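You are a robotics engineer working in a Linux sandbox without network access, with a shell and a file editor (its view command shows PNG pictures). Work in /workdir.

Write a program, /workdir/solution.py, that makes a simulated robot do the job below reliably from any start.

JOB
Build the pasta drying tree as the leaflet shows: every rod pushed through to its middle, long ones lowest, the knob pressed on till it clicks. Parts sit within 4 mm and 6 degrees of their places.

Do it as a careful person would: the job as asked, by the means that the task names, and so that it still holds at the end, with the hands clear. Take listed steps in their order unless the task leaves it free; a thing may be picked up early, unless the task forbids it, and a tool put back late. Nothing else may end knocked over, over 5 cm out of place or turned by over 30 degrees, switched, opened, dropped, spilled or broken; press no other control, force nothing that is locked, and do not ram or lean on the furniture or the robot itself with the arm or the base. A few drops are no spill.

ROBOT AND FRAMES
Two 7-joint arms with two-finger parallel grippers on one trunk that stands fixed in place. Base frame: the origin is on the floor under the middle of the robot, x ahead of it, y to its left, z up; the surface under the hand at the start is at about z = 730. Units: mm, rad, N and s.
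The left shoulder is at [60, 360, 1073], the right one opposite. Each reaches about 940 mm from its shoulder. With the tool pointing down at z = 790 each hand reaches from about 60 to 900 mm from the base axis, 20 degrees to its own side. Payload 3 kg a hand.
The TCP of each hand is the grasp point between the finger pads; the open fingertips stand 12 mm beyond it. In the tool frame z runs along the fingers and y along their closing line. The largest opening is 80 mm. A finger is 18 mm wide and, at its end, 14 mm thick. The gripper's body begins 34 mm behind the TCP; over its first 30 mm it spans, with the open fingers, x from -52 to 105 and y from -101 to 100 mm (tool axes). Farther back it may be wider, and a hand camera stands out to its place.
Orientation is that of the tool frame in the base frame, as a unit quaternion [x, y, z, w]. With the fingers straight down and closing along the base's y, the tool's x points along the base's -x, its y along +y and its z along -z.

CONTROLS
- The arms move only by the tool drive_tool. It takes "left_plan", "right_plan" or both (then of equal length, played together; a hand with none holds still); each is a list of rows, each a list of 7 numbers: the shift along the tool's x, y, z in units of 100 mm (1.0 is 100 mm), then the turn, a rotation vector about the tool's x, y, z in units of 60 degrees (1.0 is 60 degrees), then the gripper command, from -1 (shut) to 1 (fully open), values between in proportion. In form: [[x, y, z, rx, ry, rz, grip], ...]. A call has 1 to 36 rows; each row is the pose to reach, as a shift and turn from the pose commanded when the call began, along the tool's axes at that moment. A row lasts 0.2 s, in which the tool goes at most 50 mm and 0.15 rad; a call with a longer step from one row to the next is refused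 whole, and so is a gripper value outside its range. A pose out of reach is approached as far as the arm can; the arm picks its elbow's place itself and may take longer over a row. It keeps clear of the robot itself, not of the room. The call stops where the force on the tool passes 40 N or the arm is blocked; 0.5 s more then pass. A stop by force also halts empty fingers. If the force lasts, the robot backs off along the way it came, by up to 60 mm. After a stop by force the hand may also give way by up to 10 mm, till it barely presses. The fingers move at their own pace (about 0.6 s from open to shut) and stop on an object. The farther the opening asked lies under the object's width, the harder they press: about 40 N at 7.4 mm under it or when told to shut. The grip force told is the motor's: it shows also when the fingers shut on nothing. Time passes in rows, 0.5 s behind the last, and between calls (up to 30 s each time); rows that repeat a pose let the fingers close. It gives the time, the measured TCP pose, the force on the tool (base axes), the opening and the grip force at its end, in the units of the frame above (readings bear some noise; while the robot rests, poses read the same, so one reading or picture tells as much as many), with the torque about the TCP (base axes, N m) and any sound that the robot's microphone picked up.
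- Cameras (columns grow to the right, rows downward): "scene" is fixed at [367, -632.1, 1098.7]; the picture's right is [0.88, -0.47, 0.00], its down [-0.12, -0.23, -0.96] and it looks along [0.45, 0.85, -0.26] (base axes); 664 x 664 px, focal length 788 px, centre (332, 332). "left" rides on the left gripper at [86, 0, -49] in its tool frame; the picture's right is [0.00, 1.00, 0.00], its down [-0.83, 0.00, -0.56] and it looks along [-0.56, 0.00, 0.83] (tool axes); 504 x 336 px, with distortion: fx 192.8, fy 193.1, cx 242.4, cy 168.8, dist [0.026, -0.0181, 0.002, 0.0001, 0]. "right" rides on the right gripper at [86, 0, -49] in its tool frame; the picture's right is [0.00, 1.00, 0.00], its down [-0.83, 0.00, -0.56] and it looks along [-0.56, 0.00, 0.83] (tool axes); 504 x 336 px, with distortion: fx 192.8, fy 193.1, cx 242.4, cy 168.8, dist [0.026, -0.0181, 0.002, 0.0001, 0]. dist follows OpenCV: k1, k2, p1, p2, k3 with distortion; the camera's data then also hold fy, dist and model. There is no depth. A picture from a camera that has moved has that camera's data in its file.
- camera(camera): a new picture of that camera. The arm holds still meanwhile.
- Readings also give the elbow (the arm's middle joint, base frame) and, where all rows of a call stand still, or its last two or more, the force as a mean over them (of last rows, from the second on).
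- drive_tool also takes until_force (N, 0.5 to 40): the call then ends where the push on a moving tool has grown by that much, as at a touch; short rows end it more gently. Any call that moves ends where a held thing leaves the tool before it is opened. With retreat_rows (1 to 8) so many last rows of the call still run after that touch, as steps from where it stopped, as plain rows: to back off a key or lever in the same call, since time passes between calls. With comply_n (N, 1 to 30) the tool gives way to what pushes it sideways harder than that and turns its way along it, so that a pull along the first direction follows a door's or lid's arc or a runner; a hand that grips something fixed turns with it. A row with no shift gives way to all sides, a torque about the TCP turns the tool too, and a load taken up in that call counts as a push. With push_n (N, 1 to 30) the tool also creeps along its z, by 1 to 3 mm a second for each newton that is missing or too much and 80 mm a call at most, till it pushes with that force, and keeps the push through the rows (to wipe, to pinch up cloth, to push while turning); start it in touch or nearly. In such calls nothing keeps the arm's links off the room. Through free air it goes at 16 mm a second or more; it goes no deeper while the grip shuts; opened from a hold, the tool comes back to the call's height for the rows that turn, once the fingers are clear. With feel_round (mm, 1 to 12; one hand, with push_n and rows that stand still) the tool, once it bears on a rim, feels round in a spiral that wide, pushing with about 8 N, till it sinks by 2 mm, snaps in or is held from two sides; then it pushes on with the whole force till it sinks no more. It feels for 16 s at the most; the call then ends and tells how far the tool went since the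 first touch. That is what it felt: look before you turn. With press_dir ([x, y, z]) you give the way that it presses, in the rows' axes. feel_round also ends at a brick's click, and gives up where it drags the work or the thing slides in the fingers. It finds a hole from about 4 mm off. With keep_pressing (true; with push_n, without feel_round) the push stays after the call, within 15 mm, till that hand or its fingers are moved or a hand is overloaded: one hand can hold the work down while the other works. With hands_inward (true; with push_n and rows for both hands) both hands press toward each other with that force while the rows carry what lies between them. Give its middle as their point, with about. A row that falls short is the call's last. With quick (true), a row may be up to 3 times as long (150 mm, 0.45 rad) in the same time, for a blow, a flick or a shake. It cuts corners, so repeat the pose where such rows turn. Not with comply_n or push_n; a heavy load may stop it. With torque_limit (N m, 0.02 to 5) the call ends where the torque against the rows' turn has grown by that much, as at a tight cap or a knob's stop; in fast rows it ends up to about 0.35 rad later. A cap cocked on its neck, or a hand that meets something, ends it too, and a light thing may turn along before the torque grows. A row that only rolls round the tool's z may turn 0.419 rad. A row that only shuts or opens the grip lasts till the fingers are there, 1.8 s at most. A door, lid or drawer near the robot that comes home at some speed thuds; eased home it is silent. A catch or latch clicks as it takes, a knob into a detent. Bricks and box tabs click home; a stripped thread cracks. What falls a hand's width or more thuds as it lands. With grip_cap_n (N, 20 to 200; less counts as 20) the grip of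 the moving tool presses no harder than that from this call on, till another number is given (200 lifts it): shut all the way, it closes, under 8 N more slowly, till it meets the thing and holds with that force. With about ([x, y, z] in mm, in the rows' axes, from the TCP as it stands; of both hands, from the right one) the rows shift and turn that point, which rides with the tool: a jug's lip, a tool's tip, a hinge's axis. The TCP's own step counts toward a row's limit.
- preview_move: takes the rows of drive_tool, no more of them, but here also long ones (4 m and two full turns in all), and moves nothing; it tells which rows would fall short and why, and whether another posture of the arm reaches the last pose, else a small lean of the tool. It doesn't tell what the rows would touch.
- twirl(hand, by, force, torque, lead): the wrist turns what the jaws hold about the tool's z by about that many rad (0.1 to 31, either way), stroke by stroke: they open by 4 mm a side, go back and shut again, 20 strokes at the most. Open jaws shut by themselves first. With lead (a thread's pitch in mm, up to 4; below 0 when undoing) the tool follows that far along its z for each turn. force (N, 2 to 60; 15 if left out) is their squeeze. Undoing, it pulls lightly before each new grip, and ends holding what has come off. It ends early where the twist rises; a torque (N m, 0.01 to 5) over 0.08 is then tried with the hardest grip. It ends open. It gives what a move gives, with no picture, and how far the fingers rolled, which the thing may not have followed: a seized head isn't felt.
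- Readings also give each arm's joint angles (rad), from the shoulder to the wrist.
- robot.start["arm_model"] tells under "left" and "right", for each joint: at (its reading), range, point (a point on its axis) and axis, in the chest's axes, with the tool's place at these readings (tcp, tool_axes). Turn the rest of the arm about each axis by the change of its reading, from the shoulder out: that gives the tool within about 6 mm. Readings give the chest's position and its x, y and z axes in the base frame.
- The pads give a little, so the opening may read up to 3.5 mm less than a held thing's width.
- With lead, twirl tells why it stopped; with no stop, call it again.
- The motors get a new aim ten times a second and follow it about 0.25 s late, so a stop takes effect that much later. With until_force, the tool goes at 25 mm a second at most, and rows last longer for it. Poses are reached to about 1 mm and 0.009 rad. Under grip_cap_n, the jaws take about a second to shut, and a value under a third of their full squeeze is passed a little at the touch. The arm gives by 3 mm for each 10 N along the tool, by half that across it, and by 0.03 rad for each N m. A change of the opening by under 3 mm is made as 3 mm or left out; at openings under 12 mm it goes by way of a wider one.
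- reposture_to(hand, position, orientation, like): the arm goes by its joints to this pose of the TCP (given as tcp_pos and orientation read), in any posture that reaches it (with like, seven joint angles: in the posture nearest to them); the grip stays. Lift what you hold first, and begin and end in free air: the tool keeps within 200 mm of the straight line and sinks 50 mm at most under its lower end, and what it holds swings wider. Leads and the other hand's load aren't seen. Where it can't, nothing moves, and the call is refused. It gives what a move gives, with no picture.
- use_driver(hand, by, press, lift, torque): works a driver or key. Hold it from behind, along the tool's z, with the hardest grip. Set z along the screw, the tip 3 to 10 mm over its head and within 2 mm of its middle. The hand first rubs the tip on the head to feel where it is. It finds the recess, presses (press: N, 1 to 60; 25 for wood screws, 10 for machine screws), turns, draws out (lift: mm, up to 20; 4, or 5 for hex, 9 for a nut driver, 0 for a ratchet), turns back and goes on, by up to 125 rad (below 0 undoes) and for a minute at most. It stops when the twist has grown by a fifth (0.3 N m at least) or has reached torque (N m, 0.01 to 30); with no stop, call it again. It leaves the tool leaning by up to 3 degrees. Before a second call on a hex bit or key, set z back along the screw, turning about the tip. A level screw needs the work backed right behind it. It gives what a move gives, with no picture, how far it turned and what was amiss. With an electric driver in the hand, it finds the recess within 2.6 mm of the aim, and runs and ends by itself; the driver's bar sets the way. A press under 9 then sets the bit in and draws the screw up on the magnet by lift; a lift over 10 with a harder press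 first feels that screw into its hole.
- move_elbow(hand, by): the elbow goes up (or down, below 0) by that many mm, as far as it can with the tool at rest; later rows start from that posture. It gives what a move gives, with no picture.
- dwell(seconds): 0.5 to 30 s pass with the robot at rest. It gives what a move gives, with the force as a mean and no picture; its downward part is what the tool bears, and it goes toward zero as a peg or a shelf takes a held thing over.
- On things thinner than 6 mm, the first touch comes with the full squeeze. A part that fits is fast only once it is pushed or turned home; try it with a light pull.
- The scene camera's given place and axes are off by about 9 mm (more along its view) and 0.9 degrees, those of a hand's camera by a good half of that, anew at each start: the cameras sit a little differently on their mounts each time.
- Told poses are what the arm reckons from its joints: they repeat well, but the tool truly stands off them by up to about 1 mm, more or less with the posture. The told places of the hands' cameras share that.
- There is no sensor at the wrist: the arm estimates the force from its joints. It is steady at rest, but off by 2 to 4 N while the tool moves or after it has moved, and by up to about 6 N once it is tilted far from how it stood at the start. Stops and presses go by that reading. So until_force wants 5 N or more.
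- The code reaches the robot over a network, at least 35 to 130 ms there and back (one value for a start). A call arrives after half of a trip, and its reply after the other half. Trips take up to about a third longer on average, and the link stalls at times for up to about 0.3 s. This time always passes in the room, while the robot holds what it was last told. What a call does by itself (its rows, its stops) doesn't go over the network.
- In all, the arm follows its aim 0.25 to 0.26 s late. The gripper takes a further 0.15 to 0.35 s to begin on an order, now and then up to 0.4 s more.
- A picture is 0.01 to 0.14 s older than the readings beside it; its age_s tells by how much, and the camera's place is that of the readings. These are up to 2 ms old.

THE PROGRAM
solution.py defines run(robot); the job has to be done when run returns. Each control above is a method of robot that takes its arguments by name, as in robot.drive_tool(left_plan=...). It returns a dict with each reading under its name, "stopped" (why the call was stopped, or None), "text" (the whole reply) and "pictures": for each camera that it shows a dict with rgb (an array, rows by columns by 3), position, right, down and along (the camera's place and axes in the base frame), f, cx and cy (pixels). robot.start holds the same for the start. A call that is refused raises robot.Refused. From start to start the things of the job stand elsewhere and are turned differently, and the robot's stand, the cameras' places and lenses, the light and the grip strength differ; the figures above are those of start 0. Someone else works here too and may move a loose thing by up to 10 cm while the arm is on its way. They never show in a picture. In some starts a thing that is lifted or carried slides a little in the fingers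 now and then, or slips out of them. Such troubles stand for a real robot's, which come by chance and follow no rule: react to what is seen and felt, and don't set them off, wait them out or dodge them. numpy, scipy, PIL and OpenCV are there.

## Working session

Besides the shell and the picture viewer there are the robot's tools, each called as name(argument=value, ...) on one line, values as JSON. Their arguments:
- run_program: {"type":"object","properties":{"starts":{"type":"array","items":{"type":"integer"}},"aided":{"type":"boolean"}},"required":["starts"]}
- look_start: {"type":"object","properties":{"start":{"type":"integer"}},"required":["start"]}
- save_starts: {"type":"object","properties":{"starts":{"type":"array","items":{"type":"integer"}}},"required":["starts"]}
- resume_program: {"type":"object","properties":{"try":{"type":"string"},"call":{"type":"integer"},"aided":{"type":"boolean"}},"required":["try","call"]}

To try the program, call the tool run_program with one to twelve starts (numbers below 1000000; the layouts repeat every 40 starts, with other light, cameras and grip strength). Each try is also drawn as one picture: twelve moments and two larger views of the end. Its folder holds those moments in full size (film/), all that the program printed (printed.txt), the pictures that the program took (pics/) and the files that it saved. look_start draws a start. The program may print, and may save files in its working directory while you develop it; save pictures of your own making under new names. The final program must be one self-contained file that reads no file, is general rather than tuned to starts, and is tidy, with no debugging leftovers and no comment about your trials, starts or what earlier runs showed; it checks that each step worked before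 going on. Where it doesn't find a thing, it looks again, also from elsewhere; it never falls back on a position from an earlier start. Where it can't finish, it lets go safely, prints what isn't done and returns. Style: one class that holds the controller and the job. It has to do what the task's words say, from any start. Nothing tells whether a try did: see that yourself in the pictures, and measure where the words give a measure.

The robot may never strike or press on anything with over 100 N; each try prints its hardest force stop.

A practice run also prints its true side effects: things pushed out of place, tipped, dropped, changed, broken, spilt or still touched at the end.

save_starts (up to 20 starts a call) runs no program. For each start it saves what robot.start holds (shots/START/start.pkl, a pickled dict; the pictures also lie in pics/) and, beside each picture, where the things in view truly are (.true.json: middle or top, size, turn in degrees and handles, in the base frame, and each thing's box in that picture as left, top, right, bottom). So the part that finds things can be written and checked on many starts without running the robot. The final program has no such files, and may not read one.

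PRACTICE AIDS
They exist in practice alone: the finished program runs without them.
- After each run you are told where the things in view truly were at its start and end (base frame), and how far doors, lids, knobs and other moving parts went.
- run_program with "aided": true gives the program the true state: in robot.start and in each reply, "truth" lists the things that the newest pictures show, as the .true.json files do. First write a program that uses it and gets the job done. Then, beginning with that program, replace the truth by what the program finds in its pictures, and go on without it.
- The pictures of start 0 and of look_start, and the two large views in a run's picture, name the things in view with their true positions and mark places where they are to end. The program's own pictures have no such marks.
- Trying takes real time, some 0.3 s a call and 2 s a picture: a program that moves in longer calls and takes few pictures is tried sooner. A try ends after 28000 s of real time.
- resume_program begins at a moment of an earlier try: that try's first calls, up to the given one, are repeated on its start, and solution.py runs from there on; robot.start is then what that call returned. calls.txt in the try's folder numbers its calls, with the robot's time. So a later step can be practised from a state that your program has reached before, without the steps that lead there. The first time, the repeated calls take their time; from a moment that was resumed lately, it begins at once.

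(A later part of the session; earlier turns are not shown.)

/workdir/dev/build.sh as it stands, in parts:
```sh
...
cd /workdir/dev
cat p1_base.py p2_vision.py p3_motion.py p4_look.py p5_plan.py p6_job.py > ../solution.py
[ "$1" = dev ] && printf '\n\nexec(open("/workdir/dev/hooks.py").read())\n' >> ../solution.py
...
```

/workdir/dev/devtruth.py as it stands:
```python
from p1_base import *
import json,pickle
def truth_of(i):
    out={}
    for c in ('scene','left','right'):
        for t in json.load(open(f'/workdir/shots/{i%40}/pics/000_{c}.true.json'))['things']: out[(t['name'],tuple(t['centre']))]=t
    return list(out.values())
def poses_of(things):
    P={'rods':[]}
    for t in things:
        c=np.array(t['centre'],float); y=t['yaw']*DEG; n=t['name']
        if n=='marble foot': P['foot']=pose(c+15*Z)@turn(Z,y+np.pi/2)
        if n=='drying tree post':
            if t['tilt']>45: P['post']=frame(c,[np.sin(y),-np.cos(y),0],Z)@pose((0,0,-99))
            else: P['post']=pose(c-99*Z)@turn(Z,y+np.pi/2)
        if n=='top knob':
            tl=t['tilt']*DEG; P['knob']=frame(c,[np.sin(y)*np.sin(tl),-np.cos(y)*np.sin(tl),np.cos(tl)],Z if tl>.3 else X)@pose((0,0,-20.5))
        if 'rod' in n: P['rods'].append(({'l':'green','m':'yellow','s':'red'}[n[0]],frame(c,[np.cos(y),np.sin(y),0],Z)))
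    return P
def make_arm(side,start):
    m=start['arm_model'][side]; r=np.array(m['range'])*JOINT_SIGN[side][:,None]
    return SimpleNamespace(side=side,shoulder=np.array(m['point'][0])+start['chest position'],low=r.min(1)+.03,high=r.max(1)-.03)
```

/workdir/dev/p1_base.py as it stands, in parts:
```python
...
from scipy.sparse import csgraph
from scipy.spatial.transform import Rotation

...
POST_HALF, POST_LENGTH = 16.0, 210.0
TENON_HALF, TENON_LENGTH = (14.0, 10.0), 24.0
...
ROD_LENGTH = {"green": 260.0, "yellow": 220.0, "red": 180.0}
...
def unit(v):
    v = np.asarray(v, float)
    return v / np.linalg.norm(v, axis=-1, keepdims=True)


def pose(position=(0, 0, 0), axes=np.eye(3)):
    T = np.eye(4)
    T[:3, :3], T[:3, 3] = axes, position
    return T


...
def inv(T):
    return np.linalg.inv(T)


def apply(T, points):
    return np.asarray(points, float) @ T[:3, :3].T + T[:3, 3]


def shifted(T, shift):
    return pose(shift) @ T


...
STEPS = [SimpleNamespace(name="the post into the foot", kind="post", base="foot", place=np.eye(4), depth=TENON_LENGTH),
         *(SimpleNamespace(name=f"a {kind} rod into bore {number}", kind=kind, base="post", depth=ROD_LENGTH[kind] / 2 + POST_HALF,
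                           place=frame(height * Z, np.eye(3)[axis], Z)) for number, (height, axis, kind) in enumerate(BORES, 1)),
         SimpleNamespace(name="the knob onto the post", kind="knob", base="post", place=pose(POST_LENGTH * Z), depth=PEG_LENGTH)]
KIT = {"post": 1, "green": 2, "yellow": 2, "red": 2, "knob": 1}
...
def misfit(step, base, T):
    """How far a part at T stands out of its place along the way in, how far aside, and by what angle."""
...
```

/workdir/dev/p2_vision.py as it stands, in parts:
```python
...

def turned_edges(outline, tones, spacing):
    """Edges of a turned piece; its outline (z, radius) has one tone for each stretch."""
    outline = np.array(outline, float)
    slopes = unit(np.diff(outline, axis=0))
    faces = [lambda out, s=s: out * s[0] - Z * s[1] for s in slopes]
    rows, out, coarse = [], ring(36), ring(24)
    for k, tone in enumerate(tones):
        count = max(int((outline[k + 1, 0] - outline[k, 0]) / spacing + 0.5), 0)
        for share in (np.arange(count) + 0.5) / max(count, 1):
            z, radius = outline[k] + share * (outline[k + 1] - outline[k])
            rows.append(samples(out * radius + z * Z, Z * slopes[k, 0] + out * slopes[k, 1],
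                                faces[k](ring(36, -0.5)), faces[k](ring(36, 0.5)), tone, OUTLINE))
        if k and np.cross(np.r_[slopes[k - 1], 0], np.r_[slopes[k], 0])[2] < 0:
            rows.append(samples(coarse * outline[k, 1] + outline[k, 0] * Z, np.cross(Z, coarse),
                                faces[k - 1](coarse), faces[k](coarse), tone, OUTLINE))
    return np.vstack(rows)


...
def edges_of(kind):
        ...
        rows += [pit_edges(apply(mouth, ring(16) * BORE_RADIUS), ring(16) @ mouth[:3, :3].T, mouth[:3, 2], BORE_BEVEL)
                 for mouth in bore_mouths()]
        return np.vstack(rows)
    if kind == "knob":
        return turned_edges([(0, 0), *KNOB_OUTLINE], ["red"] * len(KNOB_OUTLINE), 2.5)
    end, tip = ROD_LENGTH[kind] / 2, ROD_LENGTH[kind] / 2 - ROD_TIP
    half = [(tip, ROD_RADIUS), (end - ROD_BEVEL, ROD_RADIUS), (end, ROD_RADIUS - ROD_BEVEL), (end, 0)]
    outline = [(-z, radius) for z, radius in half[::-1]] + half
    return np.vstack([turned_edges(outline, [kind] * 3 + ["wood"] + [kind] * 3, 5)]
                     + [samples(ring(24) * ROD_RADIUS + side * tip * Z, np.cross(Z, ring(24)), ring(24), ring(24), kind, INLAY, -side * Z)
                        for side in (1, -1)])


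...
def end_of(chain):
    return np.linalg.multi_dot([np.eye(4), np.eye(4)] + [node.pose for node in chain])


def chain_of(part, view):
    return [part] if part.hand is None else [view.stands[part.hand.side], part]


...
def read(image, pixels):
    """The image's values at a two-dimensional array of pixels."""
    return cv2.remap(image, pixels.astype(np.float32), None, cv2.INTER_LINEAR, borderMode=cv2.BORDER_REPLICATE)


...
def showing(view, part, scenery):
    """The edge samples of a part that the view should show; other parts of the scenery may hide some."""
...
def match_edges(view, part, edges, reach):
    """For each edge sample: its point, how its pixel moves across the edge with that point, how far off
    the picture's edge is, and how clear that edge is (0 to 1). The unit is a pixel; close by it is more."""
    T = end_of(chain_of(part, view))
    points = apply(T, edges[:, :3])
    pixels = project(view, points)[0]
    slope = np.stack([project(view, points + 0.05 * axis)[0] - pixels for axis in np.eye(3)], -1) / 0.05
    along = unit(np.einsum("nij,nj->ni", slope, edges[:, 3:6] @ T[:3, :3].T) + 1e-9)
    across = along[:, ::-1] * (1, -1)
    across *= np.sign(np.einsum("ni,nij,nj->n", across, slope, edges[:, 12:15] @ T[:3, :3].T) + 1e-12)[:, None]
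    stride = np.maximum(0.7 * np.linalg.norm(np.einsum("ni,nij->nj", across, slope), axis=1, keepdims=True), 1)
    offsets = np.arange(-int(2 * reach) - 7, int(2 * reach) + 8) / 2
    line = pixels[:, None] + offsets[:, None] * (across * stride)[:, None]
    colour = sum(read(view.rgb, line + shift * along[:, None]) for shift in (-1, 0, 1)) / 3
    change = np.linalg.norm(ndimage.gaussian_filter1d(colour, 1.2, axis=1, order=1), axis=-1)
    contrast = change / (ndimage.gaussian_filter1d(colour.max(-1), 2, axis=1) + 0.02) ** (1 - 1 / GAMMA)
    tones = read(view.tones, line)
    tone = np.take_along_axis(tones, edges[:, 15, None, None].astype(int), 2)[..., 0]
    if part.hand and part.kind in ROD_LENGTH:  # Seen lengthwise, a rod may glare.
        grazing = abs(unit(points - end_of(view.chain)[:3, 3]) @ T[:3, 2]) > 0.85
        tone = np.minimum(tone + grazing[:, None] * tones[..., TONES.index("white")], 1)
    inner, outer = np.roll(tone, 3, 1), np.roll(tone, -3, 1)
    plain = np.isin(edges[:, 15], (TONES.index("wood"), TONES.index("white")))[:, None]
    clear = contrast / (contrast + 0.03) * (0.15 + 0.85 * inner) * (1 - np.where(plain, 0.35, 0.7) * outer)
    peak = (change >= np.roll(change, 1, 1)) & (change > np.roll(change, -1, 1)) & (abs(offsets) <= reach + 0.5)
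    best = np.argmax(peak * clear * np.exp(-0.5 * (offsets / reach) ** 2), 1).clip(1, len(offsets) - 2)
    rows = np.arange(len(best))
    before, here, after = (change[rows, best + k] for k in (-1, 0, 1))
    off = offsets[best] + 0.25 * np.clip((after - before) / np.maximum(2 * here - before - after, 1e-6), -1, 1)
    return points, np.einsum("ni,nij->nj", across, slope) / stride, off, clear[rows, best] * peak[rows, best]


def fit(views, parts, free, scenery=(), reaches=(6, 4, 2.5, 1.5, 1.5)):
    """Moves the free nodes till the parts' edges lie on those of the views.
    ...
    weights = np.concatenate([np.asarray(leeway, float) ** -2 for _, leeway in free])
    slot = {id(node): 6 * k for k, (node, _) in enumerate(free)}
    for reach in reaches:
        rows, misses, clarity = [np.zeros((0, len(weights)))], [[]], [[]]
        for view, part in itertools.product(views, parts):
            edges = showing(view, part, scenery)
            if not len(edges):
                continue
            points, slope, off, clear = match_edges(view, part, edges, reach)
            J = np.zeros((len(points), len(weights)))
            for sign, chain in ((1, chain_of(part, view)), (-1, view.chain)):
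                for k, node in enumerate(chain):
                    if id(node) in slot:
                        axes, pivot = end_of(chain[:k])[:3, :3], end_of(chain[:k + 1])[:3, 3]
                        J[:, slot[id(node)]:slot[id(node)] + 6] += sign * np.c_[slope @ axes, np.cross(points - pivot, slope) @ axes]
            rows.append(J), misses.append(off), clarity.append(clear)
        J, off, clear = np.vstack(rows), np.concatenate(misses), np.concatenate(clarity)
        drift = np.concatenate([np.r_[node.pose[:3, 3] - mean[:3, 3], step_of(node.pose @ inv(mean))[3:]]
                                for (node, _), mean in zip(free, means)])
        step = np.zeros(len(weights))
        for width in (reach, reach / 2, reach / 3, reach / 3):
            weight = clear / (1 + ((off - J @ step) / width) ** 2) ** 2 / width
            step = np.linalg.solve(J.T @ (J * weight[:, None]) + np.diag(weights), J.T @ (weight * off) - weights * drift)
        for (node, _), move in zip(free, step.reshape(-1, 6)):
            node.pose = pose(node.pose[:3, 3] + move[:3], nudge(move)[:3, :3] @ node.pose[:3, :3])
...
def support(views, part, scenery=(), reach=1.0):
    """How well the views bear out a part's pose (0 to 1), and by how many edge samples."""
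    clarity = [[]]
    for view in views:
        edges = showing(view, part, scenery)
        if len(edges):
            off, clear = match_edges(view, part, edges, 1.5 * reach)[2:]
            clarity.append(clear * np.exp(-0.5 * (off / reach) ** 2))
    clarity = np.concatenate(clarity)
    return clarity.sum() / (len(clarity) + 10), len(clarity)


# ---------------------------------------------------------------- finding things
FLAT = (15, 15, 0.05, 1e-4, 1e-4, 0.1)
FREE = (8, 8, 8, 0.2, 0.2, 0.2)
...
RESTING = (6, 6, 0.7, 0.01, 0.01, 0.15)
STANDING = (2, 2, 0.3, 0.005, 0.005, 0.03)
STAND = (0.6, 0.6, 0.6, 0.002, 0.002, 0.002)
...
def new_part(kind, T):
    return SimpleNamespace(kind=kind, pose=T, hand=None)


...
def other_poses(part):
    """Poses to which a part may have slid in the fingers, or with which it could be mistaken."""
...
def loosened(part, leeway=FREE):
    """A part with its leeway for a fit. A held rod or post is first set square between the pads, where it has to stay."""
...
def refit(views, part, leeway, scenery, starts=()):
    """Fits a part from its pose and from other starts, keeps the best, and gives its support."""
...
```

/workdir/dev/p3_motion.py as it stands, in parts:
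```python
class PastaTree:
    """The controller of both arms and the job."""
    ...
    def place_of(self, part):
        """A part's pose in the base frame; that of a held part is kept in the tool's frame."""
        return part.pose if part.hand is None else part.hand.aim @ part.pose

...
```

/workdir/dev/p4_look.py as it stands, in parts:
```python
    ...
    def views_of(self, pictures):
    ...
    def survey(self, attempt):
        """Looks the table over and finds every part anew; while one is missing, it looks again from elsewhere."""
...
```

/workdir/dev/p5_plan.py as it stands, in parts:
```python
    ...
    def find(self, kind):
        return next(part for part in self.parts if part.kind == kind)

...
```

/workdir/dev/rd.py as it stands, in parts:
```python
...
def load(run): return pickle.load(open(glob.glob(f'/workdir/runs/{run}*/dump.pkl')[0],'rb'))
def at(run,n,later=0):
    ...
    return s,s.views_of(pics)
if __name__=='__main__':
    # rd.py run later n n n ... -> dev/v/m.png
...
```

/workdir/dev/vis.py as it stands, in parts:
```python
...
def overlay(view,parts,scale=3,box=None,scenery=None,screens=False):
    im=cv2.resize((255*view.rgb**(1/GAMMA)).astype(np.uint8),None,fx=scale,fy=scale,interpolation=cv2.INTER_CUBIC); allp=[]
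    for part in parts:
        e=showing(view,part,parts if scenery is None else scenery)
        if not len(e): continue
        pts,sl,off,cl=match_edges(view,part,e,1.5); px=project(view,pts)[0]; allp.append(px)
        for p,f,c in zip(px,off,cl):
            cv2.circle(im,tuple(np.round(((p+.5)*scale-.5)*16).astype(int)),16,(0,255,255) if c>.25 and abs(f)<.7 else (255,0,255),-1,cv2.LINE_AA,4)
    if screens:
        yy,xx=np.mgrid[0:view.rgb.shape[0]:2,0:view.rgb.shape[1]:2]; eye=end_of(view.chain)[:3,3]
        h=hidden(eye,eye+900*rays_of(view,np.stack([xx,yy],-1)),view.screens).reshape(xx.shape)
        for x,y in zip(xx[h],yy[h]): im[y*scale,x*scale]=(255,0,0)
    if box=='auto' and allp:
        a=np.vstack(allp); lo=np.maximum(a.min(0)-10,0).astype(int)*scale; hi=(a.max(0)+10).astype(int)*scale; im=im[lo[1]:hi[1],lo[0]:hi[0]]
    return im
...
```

View /workdir/dev/v/m.png

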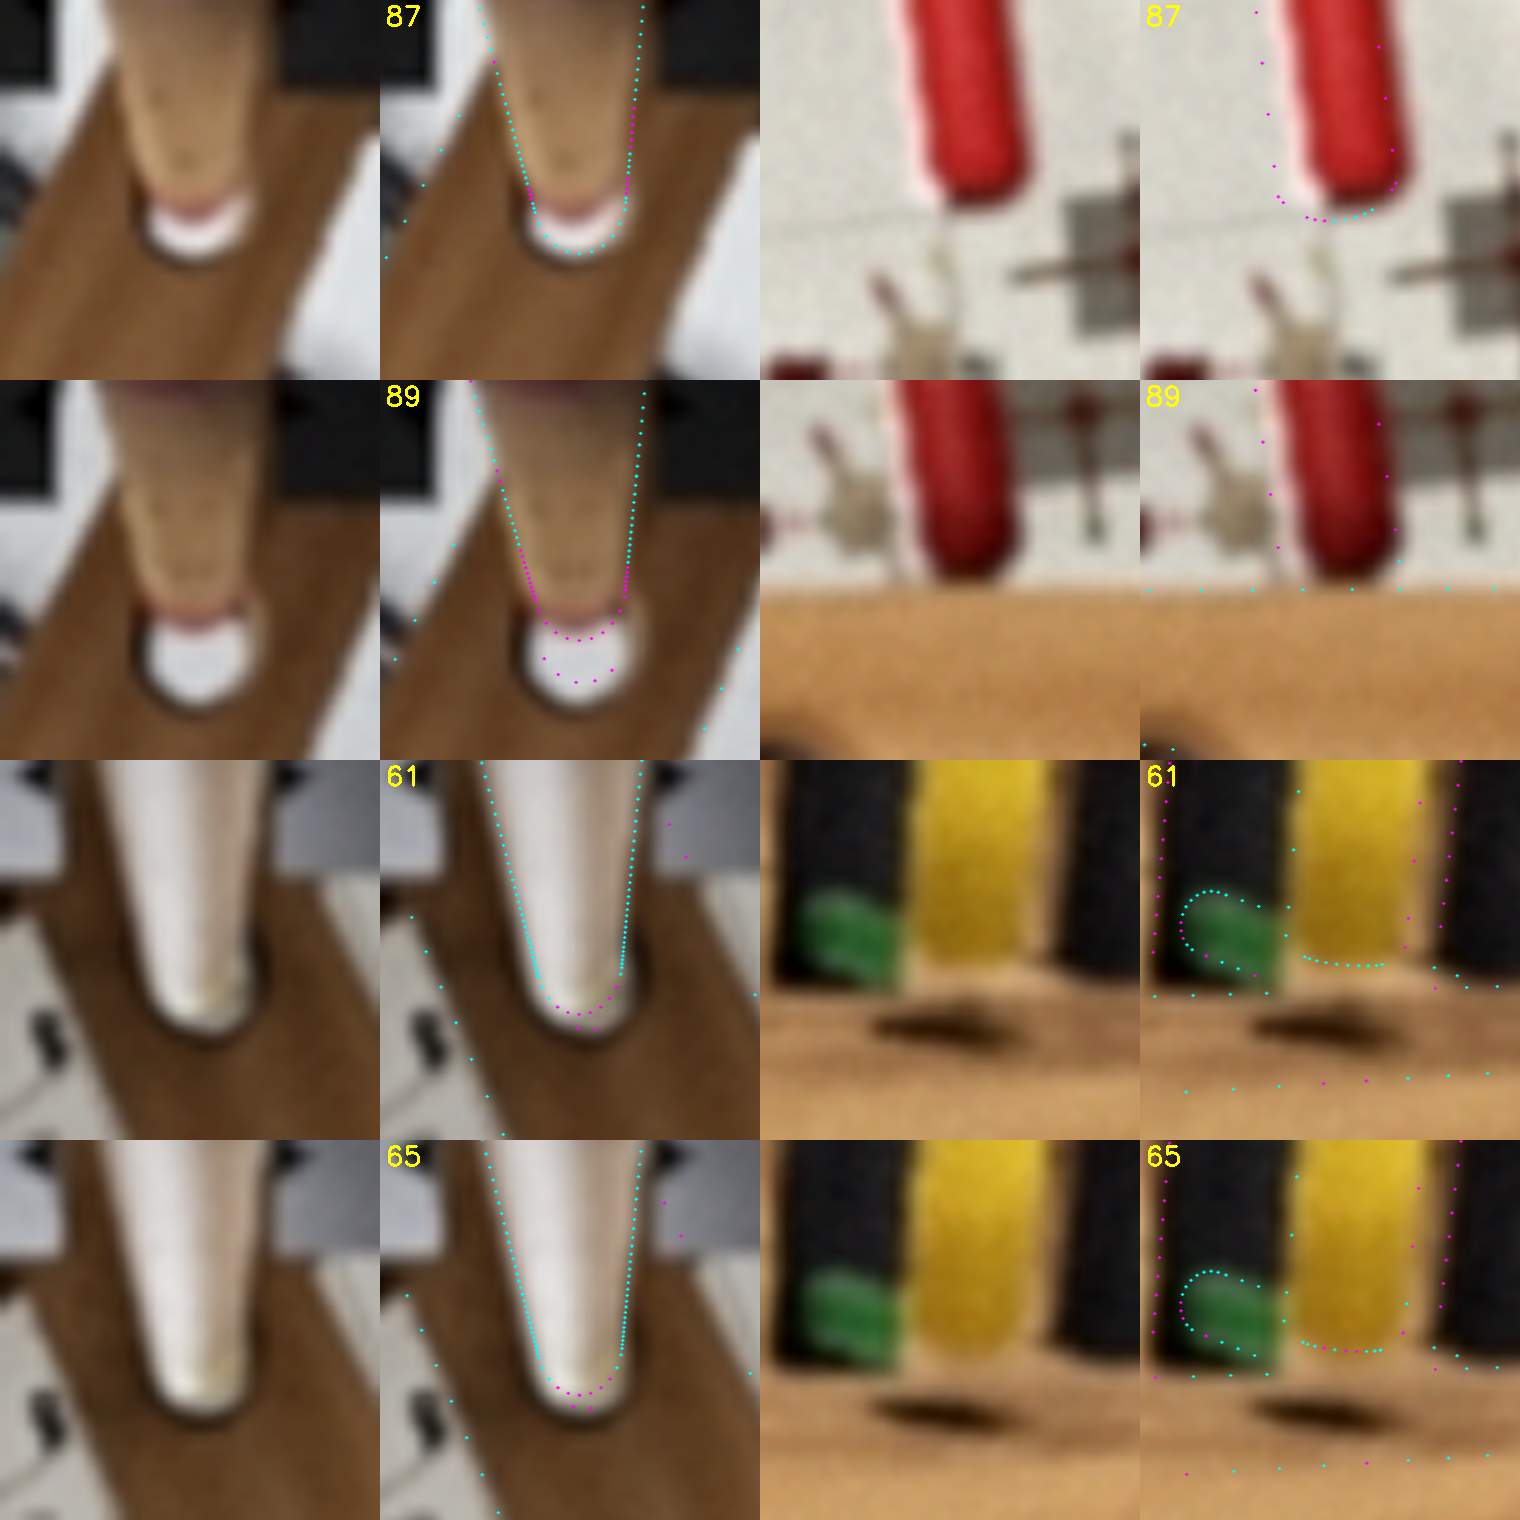

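```bash
cd /workdir/dev && cat > t14.py <<'E'
from rd import *
import sys
def meas(s,V,part):
    step=min((st for st in STEPS if st.kind==part.kind),key=lambda st:misfit(st,s.find(st.base).pose,s.place_of(part))[1])
    bases=[s.find(k) for k in ('foot','post') if k in ('foot',step.base)]
    free=[(b,STANDING) for b in bases]+[(st,STAND) for st in V[0].stands.values()]
    fit(V,[part,*bases],[loosened(part),*free],s.parts)
    lead=step.depth-POST_HALF if step.kind in ROD_LENGTH else TENON_LENGTH*(step.kind=='post')
    L=inv(bases[-1].pose@step.place)@end_of(chain_of(part,V[0]))
    return apply(part.pose,-lead*Z),apply(L,-lead*Z),[support([v],t,s.parts)[0] for t in (part,bases[-1]) for v in V],[support(V,t,s.parts)[0] for t in (part,bases[-1])]
if __name__=='__main__':
  for n in eval(sys.argv[2]):
    s,V=at(sys.argv[1],n,0); part=next((p for p in s.parts if p.hand),None)
    if part is None or len(V)!=2 or V[1].chain[-1] is s.cameras['scene']: continue
    a,b,c,d=meas(s,V,part); print(n,part.kind,a,b,np.array(c),np.array(d))
E
python3 t14.py 021 "[*range(21,25),*range(33,36),*range(57,62),*range(87,93),*range(100,106)]" > /tmp/a.txt
python3 - <<'E'
p='p2_vision.py'; t=open(p).read()
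t=t.replace('''        grazing = abs(unit(points - end_of(view.chain)[:3, 3]) @ T[:3, 2]) > 0.85
''','''        grazing = abs(unit(points - end_of(view.chain)[:3, 3]) @ T[:3, 2] * edges[:, 5]) > 0.85
''')
t=t.replace('''    """For each edge sample: its point, how its pixel moves across the edge with that point, how far off
    the picture's edge is, and how clear that edge is (0 to 1). The unit is a pixel; close by it is more."""''','''    """For each edge sample: its point, how its pixel moves across the edge with that point, how far off
    the picture's edge is, how clear that edge is (0 to 1), and its share among samples that crowd it.

    The unit is a pixel; close by it is more.
    """''')
t=t.replace('''    return points, np.einsum("ni,nij->nj", across, slope) / stride, off, clear[rows, best] * peak[rows, best]
''','''    share = 1 / np.maximum(1 - cdist(pixels, pixels) / 2, 0).sum(1)
    return points, np.einsum("ni,nij->nj", across, slope) / stride, off, clear[rows, best] * peak[rows, best], share
''')
t=t.replace("points, slope, off, clear = match_edges","points, slope, off, clear, share = match_edges").replace("clarity.append(clear)\n        J,","clarity.append(clear * share)\n        J,")
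a=t.index('    clarity = [[]]\n    for view in views'); b=t.index('# ---------------------------------------------------------------- finding things')
t=t[:a]+'''    total, count = 0.0, 0.0
    for view in views:
        edges = showing(view, part, scenery)
        if len(edges):
            off, clear, share = match_edges(view, part, edges, 1.5 * reach)[2:]
            total, count = total + share @ (clear * np.exp(-0.5 * (off / reach) ** 2)), count + share.sum()
    return total / (count + 10), round(count)


'''+t[b:]
t=t.replace('''    return np.vstack([turned_edges(outline, [kind] * 3 + ["wood"] + [kind] * 3, 5)]''','''    return np.vstack([turned_edges(outline, [kind] * 3 + ["wood"] + [kind] * 3, (2.5,) * 3 + (5,) + (2.5,) * 3)]''')
t=t.replace('''def turned_edges(outline, tones, spacing):
    """Edges of a turned piece; its outline (z, radius) has one tone for each stretch."""''','''def turned_edges(outline, tones, spacings):
    """Edges of a turned piece; its outline (z, radius) has a tone and a spacing for each stretch."""''')
t=t.replace("    for k, tone in enumerate(tones):\n        count","    for k, (tone, spacing) in enumerate(zip(tones, np.broadcast_to(spacings, len(tones)))):\n        count")
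open(p,'w').write(t)
p='p1_base.py'; t=open(p).read()
t=t.replace("from scipy.spatial.transform","from scipy.spatial.distance import cdist\nfrom scipy.spatial.transform")
open(p,'w').write(t)
p='vis.py'; t=open(p).read()
t=t.replace("pts,sl,off,cl=match_edges(view,part,e,1.5); px","pts,sl,off,cl,_=match_edges(view,part,e,1.5); px")
open(p,'w').write(t)
E
python3 t14.py 021 "[*range(21,25),*range(33,36),*range(57,62),*range(87,93),*range(100,106)]" > /tmp/b.txt; paste -d'\n' <(cut -c1-60 /tmp/a.txt) /tmp/b.txt
```

```text
21 green [-201.56   -0.1    57.3 ] [ -0.68   0.52 -42.3 ] [0
21 green [-201.77   -0.03   57.02] [ -0.47   0.38 -42.23] [0.45 0.47 0.45 0.41] [0.48 0.43]
22 green [-201.55   -0.01   57.48] [ -1.41   0.1  -21.81] [0
22 green [-201.75   -0.02   57.21] [ -1.19   0.05 -21.75] [0.44 0.42 0.4  0.42] [0.45 0.43]
23 green [-201.62    0.01   57.92] [  0.85  -0.4  -22.33] [0
23 green [-201.79   -0.     57.6 ] [  1.04  -0.47 -22.29] [0.44 0.43 0.42 0.43] [0.46 0.45]
24 green [-201.42    0.01   57.8 ] [  0.57  -0.11 -22.01] [0
24 green [-201.7    -0.01   57.39] [  0.88  -0.22 -21.9 ] [0.43 0.44 0.44 0.42] [0.46 0.44]
33 green [-204.03   -0.32   57.42] [-4.99  4.87 44.11] [0.59
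33 green [-203.94   -0.12   57.25] [-4.94  4.99 44.11] [0.58 0.37 0.46 0.35] [0.5  0.47]
34 green [-204.44   -0.19   57.11] [-0.84 -1.42 22.29] [0.56
34 green [-204.32   -0.12   57.43] [-0.92 -1.17 22.19] [0.55 0.42 0.45 0.45] [0.51 0.49]
35 green [-203.69   -0.38   57.2 ] [ 0.18  0.45 22.57] [0.57
35 green [-203.78   -0.17   57.59] [ 0.11  0.83 22.37] [0.56 0.41 0.46 0.43] [0.51 0.5 ]
57 yellow [-183.61   -0.47   53.11] [ 0.47  2.05 43.31] [0.4
57 yellow [-183.56   -0.1    53.13] [ 0.59  2.39 43.27] [0.47 0.41 0.48 0.43] [0.47 0.49]
58 yellow [-183.58   -0.33   52.47] [-0.26 -0.74 21.65] [0.4
58 yellow [-183.51   -0.13   52.95] [-0.37 -0.42 21.57] [0.43 0.48 0.49 0.42] [0.49 0.5 ]
59 yellow [-183.33   -0.41   52.4 ] [-0.25 -0.72 22.01] [0.4
59 yellow [-183.26   -0.16   52.98] [-0.42 -0.34 21.89] [0.45 0.46 0.49 0.41] [0.49 0.5 ]
60 yellow [-183.34   -0.47   53.05] [ 0.39  1.96 22.79] [0.4
60 yellow [-183.34   -0.12   53.12] [ 0.54  2.28 22.74] [0.47 0.44 0.49 0.47] [0.48 0.51]
61 yellow [-183.27   -0.36   52.54] [-0.6  -0.66 22.02] [0.4
61 yellow [-183.26   -0.15   52.92] [-0.65 -0.34 21.93] [0.45 0.45 0.49 0.41] [0.48 0.5 ]
87 red [-163.17   -0.09   44.08] [ 1.43  2.1  41.55] [0.44 0
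87 red [-162.26   -0.02   45.7 ] [-0.33  1.26 42.11] [0.49 0.32 0.34 0.49] [0.44 0.43]
88 red [-163.68    0.03   43.2 ] [ 0.56  1.28 21.74] [0.38 0
88 red [-162.29   -0.03   45.5 ] [-1.52 -0.12 22.63] [0.44 0.35 0.38 0.52] [0.42 0.47]
89 red [-162.05   -0.11   45.76] [-2.7  -1.63 22.75] [0.43 0
89 red [-161.97   -0.02   46.04] [-2.96 -1.71 22.81] [0.44 0.33 0.39 0.49] [0.42 0.47]
90 red [-162.72   -0.02   45.08] [ 1.41  1.   21.7 ] [0.43 0
90 red [-162.36   -0.     45.87] [ 0.77  0.57 21.99] [0.44 0.34 0.38 0.54] [0.42 0.48]
91 red [-163.15   -0.03   44.3 ] [ 1.69  0.63 21.37] [0.4  0
91 red [-162.17   -0.02   46.09] [ 0.13 -0.37 22.  ] [0.46 0.34 0.4  0.53] [0.43 0.49]
92 red [-164.16    0.12   42.57] [ 1.01  1.04 21.49] [0.33 0
92 red [-162.1    -0.03   46.01] [-2.06 -1.1  22.7 ] [0.43 0.35 0.38 0.52] [0.42 0.48]
100 red [-161.19   -0.03   45.22] [-3.36  0.02 44.58] [0.43 
100 red [-160.54    0.07   47.76] [-5.62 -1.2  44.61] [0.45 0.28 0.42 0.24] [0.4 0.4]
101 red [-161.85    0.08   43.77] [ 0.86  0.39 21.99] [0.39 
101 red [-161.74    0.04   46.4 ] [-1.09 -0.95 21.7 ] [0.45 0.34 0.42 0.5 ] [0.43 0.46]
102 red [-162.64    0.08   44.18] [ 1.05  0.41 21.07] [0.42 
102 red [-161.81    0.04   46.45] [-0.74 -0.89 21.38] [0.46 0.34 0.43 0.51] [0.44 0.48]
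103 red [-162.84    0.15   43.58] [ 1.    0.45 22.25] [0.4  
103 red [-161.58    0.05   46.64] [-1.47 -1.38 22.77] [0.46 0.34 0.42 0.51] [0.44 0.47]
104 red [-162.91    0.14   43.41] [ 0.93  0.68 22.13] [0.4  
104 red [-161.46    0.06   47.02] [-2.05 -1.43 22.66] [0.46 0.33 0.42 0.5 ] [0.43 0.46]
105 red [-161.56   -0.01   46.11] [-3.24 -2.57 22.66] [0.45 
105 red [-161.05    0.06   47.44] [-4.4  -3.22 22.76] [0.47 0.33 0.42 0.47] [0.44 0.46]
```

```bash
cd /workdir/dev && sed -i 's/^PINCHED = .*/PINCHED = (8, 0.4, 8, 0.001, 0.2, 0.005)/' p2_vision.py && cat t9.py t10.py | head -80; cat devtruth.py
```

```text
from t8 import *
i=int(sys.argv[1])
s=world(i); part=s.find('post'); F=s.find('foot').pose; arm=s.arms['left']
print(part.pose, [(p.kind,p.pose[:3,3].round()) for p in s.parts[:3]])
blocks=s.obstacles(arm,(part,s.arms['right'])); own=part_blocks('post',part.pose)
P=frame(part.pose[:3,3],part.pose[:3,2],Z)
rows=[]
for at,side,lean,skew,tilt,back in itertools.product((-12,20,60,100,140,190),(1,-1),range(-30,31,5),range(-30,31,10),range(-45,46,15),(4,8,12,15)):
    tool=P@pose(at*Z)@turn(X,skew*DEG)@turn(Z,lean*DEG)@frame(0*Z,-X,side*Z)@turn(Y,-side*tilt*DEG)@pose(-back*Z)
    if tool[0,2]<0.15: continue
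    mis=np.degrees(np.arccos(abs(tool[:3,1]@P[:3,1])))
    if mis>32: continue
    q=postures(arm,tool,3*DEG)
    if not len(q): continue
    for op in (44,50,56,62):
        sh=moved_balls(tool,hand_balls(op))
        if clearance(sh,own)>1.5: break
    else: continue
    g=[clearance(sh,[b]) for b in blocks]
    rows.append((mis,at,side,lean,skew,tilt,back,op,min(g),np.argmin(g),q[:,3].max()))
rows=np.array(rows); print(len(rows))
ok=rows[rows[:,8]>0]; print(len(ok)); print('mis at side lean skew tilt back op gap which q4'); print(ok[np.argsort(ok[:,0])][:14]); print(ok[np.argsort(-ok[:,-1])][:5])
l=rows[rows[:,4]==0]; print(l[np.argsort(-l[:,8])][:6])
from rd import *
ims=[]
G=inv(grasp(80,1,15,3,28,0).pose)
for n in (19,29):
    s,V=at('019',n); part=[p for p in s.parts if p.hand][0]
    r=refit(V,part,FREE,s.parts,other_poses(part)); d=step_of(inv(G)@part.pose); print(n,'%.2f'%r,support(V,part,s.parts)[1],d[:3],d[3:]/DEG)
    ims.append(overlay(V[0],[part],4,scenery=s.parts)[760:,820:1160])
for n,st in ((21,1),(37,2),(42,2),(50,2),(59,2),(60,2)):
    s,V=at('019',n); part=[p for p in s.parts if p.hand][0]; s.look=lambda *a:V; step=STEPS[st]
    now=s.measure(step,part,True); L=inv(s.find('post').pose@step.place)@now
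    print(n,'tip',apply(L,-130*Z),'inhand',apply(part.pose,-130*Z),*(f'{support([w],t,s.parts)[0]:.2f}/{support([w],t,s.parts)[1]}' for t in (part,s.find('post')) for w in V),[step_of(inv(x.told)@x.pose)[:3] for x in V[0].stands.values()])
    ims.append(overlay(V[part.hand.side=='right'],[part,s.find('post')],4,scenery=s.parts)[760:,820:1160])
sheet('m',ims,4)
s,V=at('019',29); part=[p for p in s.parts if p.hand][0]; seats=s.resting_seats(part); print(len(seats),[round(float(x.cost),1) for x in seats[::6]]); print(s.plan_held(part.hand,seats) is None)
from p1_base import *
import json,pickle
def truth_of(i):
    out={}
    for c in ('scene','left','right'):
        for t in json.load(open(f'/workdir/shots/{i%40}/pics/000_{c}.true.json'))['things']: out[(t['name'],tuple(t['centre']))]=t
    return list(out.values())
def poses_of(things):
    P={'rods':[]}
    for t in things:
        c=np.array(t['centre'],float); y=t['yaw']*DEG; n=t['name']
        if n=='marble foot': P['foot']=pose(c+15*Z)@turn(Z,y+np.pi/2)
        if n=='drying tree post':
            if t['tilt']>45: P['post']=frame(c,[np.sin(y),-np.cos(y),0],Z)@pose((0,0,-99))
            else: P['post']=pose(c-99*Z)@turn(Z,y+np.pi/2)
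        if n=='top knob':
            tl=t['tilt']*DEG; P['knob']=frame(c,[np.sin(y)*np.sin(tl),-np.cos(y)*np.sin(tl),np.cos(tl)],Z if tl>.3 else X)@pose((0,0,-20.5))
        if 'rod' in n: P['rods'].append(({'l':'green','m':'yellow','s':'red'}[n[0]],frame(c,[np.cos(y),np.sin(y),0],Z)))
    return P
def make_arm(side,start):
    m=start['arm_model'][side]; r=np.array(m['range'])*JOINT_SIGN[side][:,None]
    return SimpleNamespace(side=side,shoulder=np.array(m['point'][0])+start['chest position'],low=r.min(1)+.03,high=r.max(1)-.03)
```

```bash
cd /workdir/dev && cat t7.py; cat exp1.py | head -30
```

```text
from vis import *
import glob
for d in sorted(glob.glob('/workdir/runs/017_*')+glob.glob('/workdir/runs/018_*')):
    i=int(d.split('start')[1]); start,log,parts=pickle.load(open(d+'/survey.pkl','rb'))
    P={k:T for k,T in parts}; th={t['name']:t for t in truth_of(i)}
    tp=th['drying tree post']; tk=th['top knob']; F=P['foot']
    ax=P['post'][:3,2]; kx=P['knob'][:3,2]
    yaw=lambda v:np.degrees(np.arctan2(v[1],v[0]))
    w=lambda a:(a+180)%360-180
    lf=P.get('leaflet')
    print(i,'post err',apply(P['post'],99*Z)-tp['centre'],'dyaw %.0f'%w(yaw(ax)-tp['yaw']),'up',P['post'][2,:3].round(2),'| knob',apply(P['knob'],20.5*Z)-tk['centre'],'dyaw %.0f z %.2f'%(w(yaw(kx)-tk['yaw']),kx[2]),'| foot',F[:2,3]-th['marble foot']['centre'][:2],'leaf',None if lf is None else (inv(F)@lf)[:2,3].round(), None if lf is None else round(yaw(lf[:3,0])), len(log))
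print(tp,tk)
import sys; sys.path.insert(0,'/workdir/dev')
exec(open('/workdir/dev/p1_base.py').read()); exec(open('/workdir/dev/p3_motion.py').read())
from devtruth import poses_of
import pickle
np.set_printoptions(precision=2,suppress=True,linewidth=200)
DOWN=frame((0,0,0),-Z,-X)
class E(PastaTree):
    log=[]
    def setup(s):
        P=poses_of(s.robot.start['truth']); s.P=P
        for k in ('foot','post','knob'):
            if k in P: s.parts[k]=SimpleNamespace(kind=k,pose=P[k],hand=None)
        for i,(k,T) in enumerate(P['rods']): s.parts[f'rod{i}']=SimpleNamespace(kind=k,pose=T,hand=None)
        F=P['foot']; s.near_edge=F[0,3]-200
        s.fixtures+=[block(F,(0,-10,-36),(150,370,6)),block(F,(30,190,-20),(30,28,10)),block(F,(300,0,100),(50,250,150))]
    def pic(s,*cs):
        for c in cs:
            o=s.robot.camera(camera=c); s.log.append((c,o,s.reply,{k:a.aim for k,a in s.arms.items()}))
        pickle.dump(s.log,open('log.pkl','wb'))
        return o
    def say(s,tag,arm):
        extra=[l for l in s.reply['text'].split('\n') if not re.match(r'(left|right)_|clock|chest|left joints|right joints',l)]
        print(tag,'t',s.reply['clock'],'err',arm.tool[:3,3]-arm.aim[:3,3],'at',arm.tool[:3,3],'F',arm.force,'w',arm.width,s.reply[arm.side+'_finger_force'],s.reply['stopped'],extra)
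    def watch(s,arm,target,az,el,dist):
        a=np.array([np.cos(el*DEG)*np.cos(az*DEG),np.cos(el*DEG)*np.sin(az*DEG),-np.sin(el*DEG)])
        C=frame(target-a*dist,a,np.cross(Z,a))
        s.go(arm,[C@inv(MOUNT)])
```

```bash
cd /workdir/dev && python3 - <<'E'
import pickle
start,log,parts=pickle.load(open('/workdir/runs/018_start41/survey.pkl','rb'))
e=log[0]; print(len(log),type(e),[type(x) for x in e],[list(x)[:8] if hasattr(x,'keys') else x for x in e])
E
ls t*.py; cat t6.py | head -40
```

```text
8 <class 'tuple'> [<class 'dict'>, <class 'dict'>] [['scene', 'right', 'left'], ['left', 'right']]
t1.py
t10.py
t11.py
t12.py
t13.py
t14.py
t2.py
t3.py
t4.py
t5.py
t6.py
t7.py
t8.py
t9.py
exec(open('/workdir/dev/vis.py').read())
rows=[]
for i in range(40):
    st=pickle.load(open(f'/workdir/shots/{i}/start.pkl','rb'))
    views,mounts=views_from([(c,st['pictures'][c],st) for c in ('left','right','scene')]); P=poses_of(truth_of(i)); F=P['foot']
    f0=find_foot(views)
    if f0 is None or np.linalg.norm(f0.pose[:3,3]-F[:3,3])>30: print(i,'foot0',f0 and f0.pose[:3,3]-F[:3,3])
    foot=P_('foot',F); board=P_('board',F@pose((0,-10,-30))); rods=[P_(k,T) for k,T in P['rods']]
    cams=[(m,[6]*3+[.012]*3) for m in mounts.values()]
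    fit(views,[foot,board],cams,[foot],(12,10,8,6,4,3,2)); fit(views,[foot,board]+rods,cams,[foot]+rods,(3,2,1.5))
    for v in views:
        eye=end_of(v.chain)[:3,3]; rgb=(v.rgb**(1/GAMMA)).astype(np.float32)
        def col(pts):
            pts=np.array(pts).reshape(-1,3); px,ok=project(v,pts); ok&=~hidden(eye,pts,v.screens)
            return np.median(read(rgb,px[None])[0][ok],0) if ok.sum()>1 else np.full(3,np.nan)
        d={'foot':col(apply(F,ring(12)*45)),'board':col(apply(F,ring(12)*20+(-70,270,-30))),'wood':col([apply(r.pose,[(0,0,z) for z in(-40,0,40)]) for r in rods])}
        for k in ROD_LENGTH: d[k]=col([apply(r.pose,[(0,0,s*(ROD_LENGTH[k]/2-z)) for z in(10,18) for s in(1,-1)]) for r in rods if r.kind==k])
        rows.append((i,v.name,d))
pickle.dump(rows,open('/workdir/dev/v/cols.pkl','wb'))
def hsv(a): 
    h=cv2.cvtColor(np.float32(a)[None],cv2.COLOR_RGB2HSV)[0]; h[:,0]=(h[:,0]+60)%360-60; return h
for wb in (None,'foot','board'):
  print('wb',wb)
  for k in rows[0][2]:
    a=np.array([d[k]/(1 if wb is None else d[wb]/d[wb].mean()) for _,_,d in rows]); a=a[np.isfinite(a).all(1)]; h=hsv(a)
    print(' ',k,len(a),'H',np.percentile(h[:,0],(0,3,50,97,100)),'S',np.percentile(h[:,1],(0,3,50,97,100)),'V',np.percentile(h[:,2],(0,3,50,97,100)))
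```

```bash
cd /workdir/dev && cat > t15.py <<'E'
"""offline survey on the recorded datasets; supports of true and absent parts"""
from rd import *
from devtruth import truth_of
rng=np.random.default_rng(0)
def offline(d):
    start,log,parts=pickle.load(open(d+'/survey.pkl','rb'))
    s=PastaTree(SimpleNamespace(start=start)); keep=[]
    def overview(middle,scatter):
        if keep: return []
        V=[]
        for pics,st in log[1:8]:
            for k,a in s.arms.items():
                a.tool,a.q,a.width=st[k][:3]
            V+=s.views_of(pics)
        keep.extend(V); return V
    s.overview=overview; s.survey(0); return s,keep
if __name__=='__main__':
  T={};A={}
  for d in sorted(glob.glob('/workdir/runs/017_*')+glob.glob('/workdir/runs/018_*'))[eval(sys.argv[1])]:
    i=int(d.split('start')[1]); s,V=offline(d); th=truth_of(i); row=[]
    for p in s.parts:
        if p.kind not in KIT: continue
        c=apply(p.pose,Z*{'post':99,'knob':20.5}.get(p.kind,0)); e=min(np.linalg.norm(c-t['centre']) for t in th); sc=support(V,p,s.parts)[0]
        row.append(f'{p.kind[0]} {sc:.2f} e{e:.1f}'); T.setdefault(p.kind,[]).append(sc)
        for v in V[:6]:
            if support([v],p,s.parts)[1]>25: T.setdefault(p.kind+'1',[]).append(refit([v],new_part(p.kind,p.pose),RESTING,[q for q in s.parts if q is not p]))
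        for k in range(6):
            q=new_part(p.kind,shifted(p.pose,np.r_[rng.uniform(-100,100,2),0])); rest=[x for x in s.parts if x is not p]
            if any(x.kind==q.kind and np.linalg.norm(x.pose[:3,3]-q.pose[:3,3])<45 for x in s.parts): continue
            if k<2: A.setdefault(p.kind,[]).append(refit(V,q,FREE,rest,other_poses(q)))
            else: A.setdefault(p.kind+'1',[]).append(refit([V[k]],q,RESTING,rest,other_poses(q)))
    print(i,*row,sep=' | ')
  for k in T: print(k,'true',np.percentile(T[k],(0,5,50)),'absent',np.percentile(A[k],(50,90,100)))
E
python3 - <<'E'
import pickle
start,log,parts=pickle.load(open('/workdir/runs/018_start41/survey.pkl','rb'))
print([type(x) for x in log[1][1]['left']],[list(l[0]) for l in log])
E
(python3 t15.py "slice(0,7)" > /tmp/a.txt 2>&1 & python3 t15.py "slice(7,13)" > /tmp/b.txt 2>&1; wait); cat /tmp/a.txt /tmp/b.txt
```

```text
[<class 'numpy.ndarray'>, <class 'numpy.ndarray'>, <class 'float'>, <class 'float'>] [['scene', 'right', 'left'], ['left'], ['left'], ['left'], ['right'], ['right'], ['right'], ['scene']]
40 | p 0.46 e1.6 | g 0.51 e0.7 | g 0.50 e1.3 | y 0.55 e1.1 | y 0.53 e1.1 | r 0.44 e0.7 | r 0.41 e0.9 | k 0.38 e0.8
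41 | p 0.53 e1.2 | g 0.56 e1.6 | g 0.55 e1.9 | y 0.57 e2.5 | y 0.57 e1.8 | r 0.50 e1.9 | r 0.47 e2.0 | k 0.30 e1.6
42 | p 0.48 e0.8 | g 0.59 e1.3 | g 0.57 e1.6 | y 0.61 e1.6 | y 0.49 e2.4 | r 0.54 e1.5 | r 0.53 e2.1 | k 0.44 e1.0
43 | p 0.49 e1.0 | g 0.54 e0.8 | g 0.53 e0.9 | y 0.59 e1.1 | y 0.47 e1.7 | r 0.46 e0.7 | r 0.43 e1.0 | k 0.38 e0.4
44 | p 0.48 e1.3 | g 0.52 e2.7 | g 0.51 e2.0 | y 0.58 e2.5 | y 0.51 e4.1 | r 0.48 e2.9 | r 0.47 e2.3 | k 0.33 e1.5
45 | p 0.56 e1.2 | g 0.53 e0.8 | g 0.52 e1.0 | y 0.56 e0.7 | y 0.49 e1.0 | r 0.45 e0.7 | r 0.45 e0.9 | k 0.41 e0.9
46 | p 0.51 e2.1 | g 0.50 e0.5 | g 0.50 e1.0 | y 0.56 e1.1 | y 0.47 e0.9 | r 0.44 e0.8 | r 0.44 e0.5 | k 0.36 e0.8
post true [0.46 0.47 0.49] absent [0.12 0.25 0.27]
post1 true [0.3  0.32 0.46] absent [0.1  0.23 0.37]
green true [0.5  0.5  0.53] absent [0.1  0.26 0.3 ]
green1 true [0.35 0.43 0.51] absent [0.05 0.23 0.36]
yellow true [0.47 0.47 0.55] absent [0.12 0.25 0.3 ]
yellow1 true [0.1  0.25 0.53] absent [0.07 0.21 0.26]
red true [0.41 0.42 0.46] absent [0.07 0.15 0.17]
red1 true [0.27 0.31 0.44] absent [0.04 0.16 0.26]
knob true [0.3  0.31 0.38] absent [0.03 0.06 0.12]
knob1 true [0.2  0.22 0.31] absent [0.01 0.03 0.06]
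47 | p 0.48 e1.0 | g 0.52 e0.9 | g 0.51 e1.2 | y 0.53 e1.6 | y 0.53 e1.1 | r 0.45 e1.3 | r 0.45 e0.9 | k 0.42 e1.7
48 | p 0.55 e0.5 | g 0.58 e1.0 | g 0.57 e1.7 | y 0.63 e1.4 | y 0.49 e2.1 | r 0.50 e1.3 | r 0.47 e1.9 | k 0.46 e0.9
49 | p 0.48 e0.5 | g 0.53 e0.7 | g 0.50 e1.0 | y 0.55 e0.7 | y 0.51 e1.3 | r 0.44 e1.1 | r 0.43 e0.8 | k 0.41 e1.5
50 | p 0.52 e1.4 | g 0.55 e0.7 | g 0.53 e0.4 | y 0.55 e0.4 | y 0.56 e0.2 | r 0.46 e0.8 | r 0.47 e0.3 | k 0.37 e0.5
51 | p 0.48 e1.6 | g 0.56 e1.4 | g 0.53 e1.2 | y 0.57 e1.2 | y 0.59 e1.4 | r 0.50 e1.4 | r 0.47 e1.4 | k 0.36 e1.2
52 | p 0.52 e0.5 | g 0.55 e1.2 | g 0.52 e1.1 | y 0.58 e1.5 | y 0.51 e1.6 | r 0.49 e1.2 | r 0.46 e0.9 | k 0.38 e1.3
post true [0.48 0.48 0.5 ] absent [0.11 0.15 0.16]
post1 true [0.31 0.36 0.49] absent [0.14 0.23 0.3 ]
green true [0.5  0.51 0.53] absent [0.07 0.19 0.26]
green1 true [0.41 0.43 0.51] absent [0.05 0.2  0.33]
yellow true [0.49 0.5  0.55] absent [0.13 0.25 0.33]
yellow1 true [0.17 0.22 0.51] absent [0.06 0.19 0.24]
red true [0.43 0.44 0.47] absent [0.1  0.15 0.17]
red1 true [0.21 0.27 0.42] absent [0.04 0.14 0.23]
knob true [0.36 0.36 0.39] absent [0.02 0.04 0.06]
knob1 true [0.22 0.22 0.31] absent [0.01 0.02 0.03]
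```

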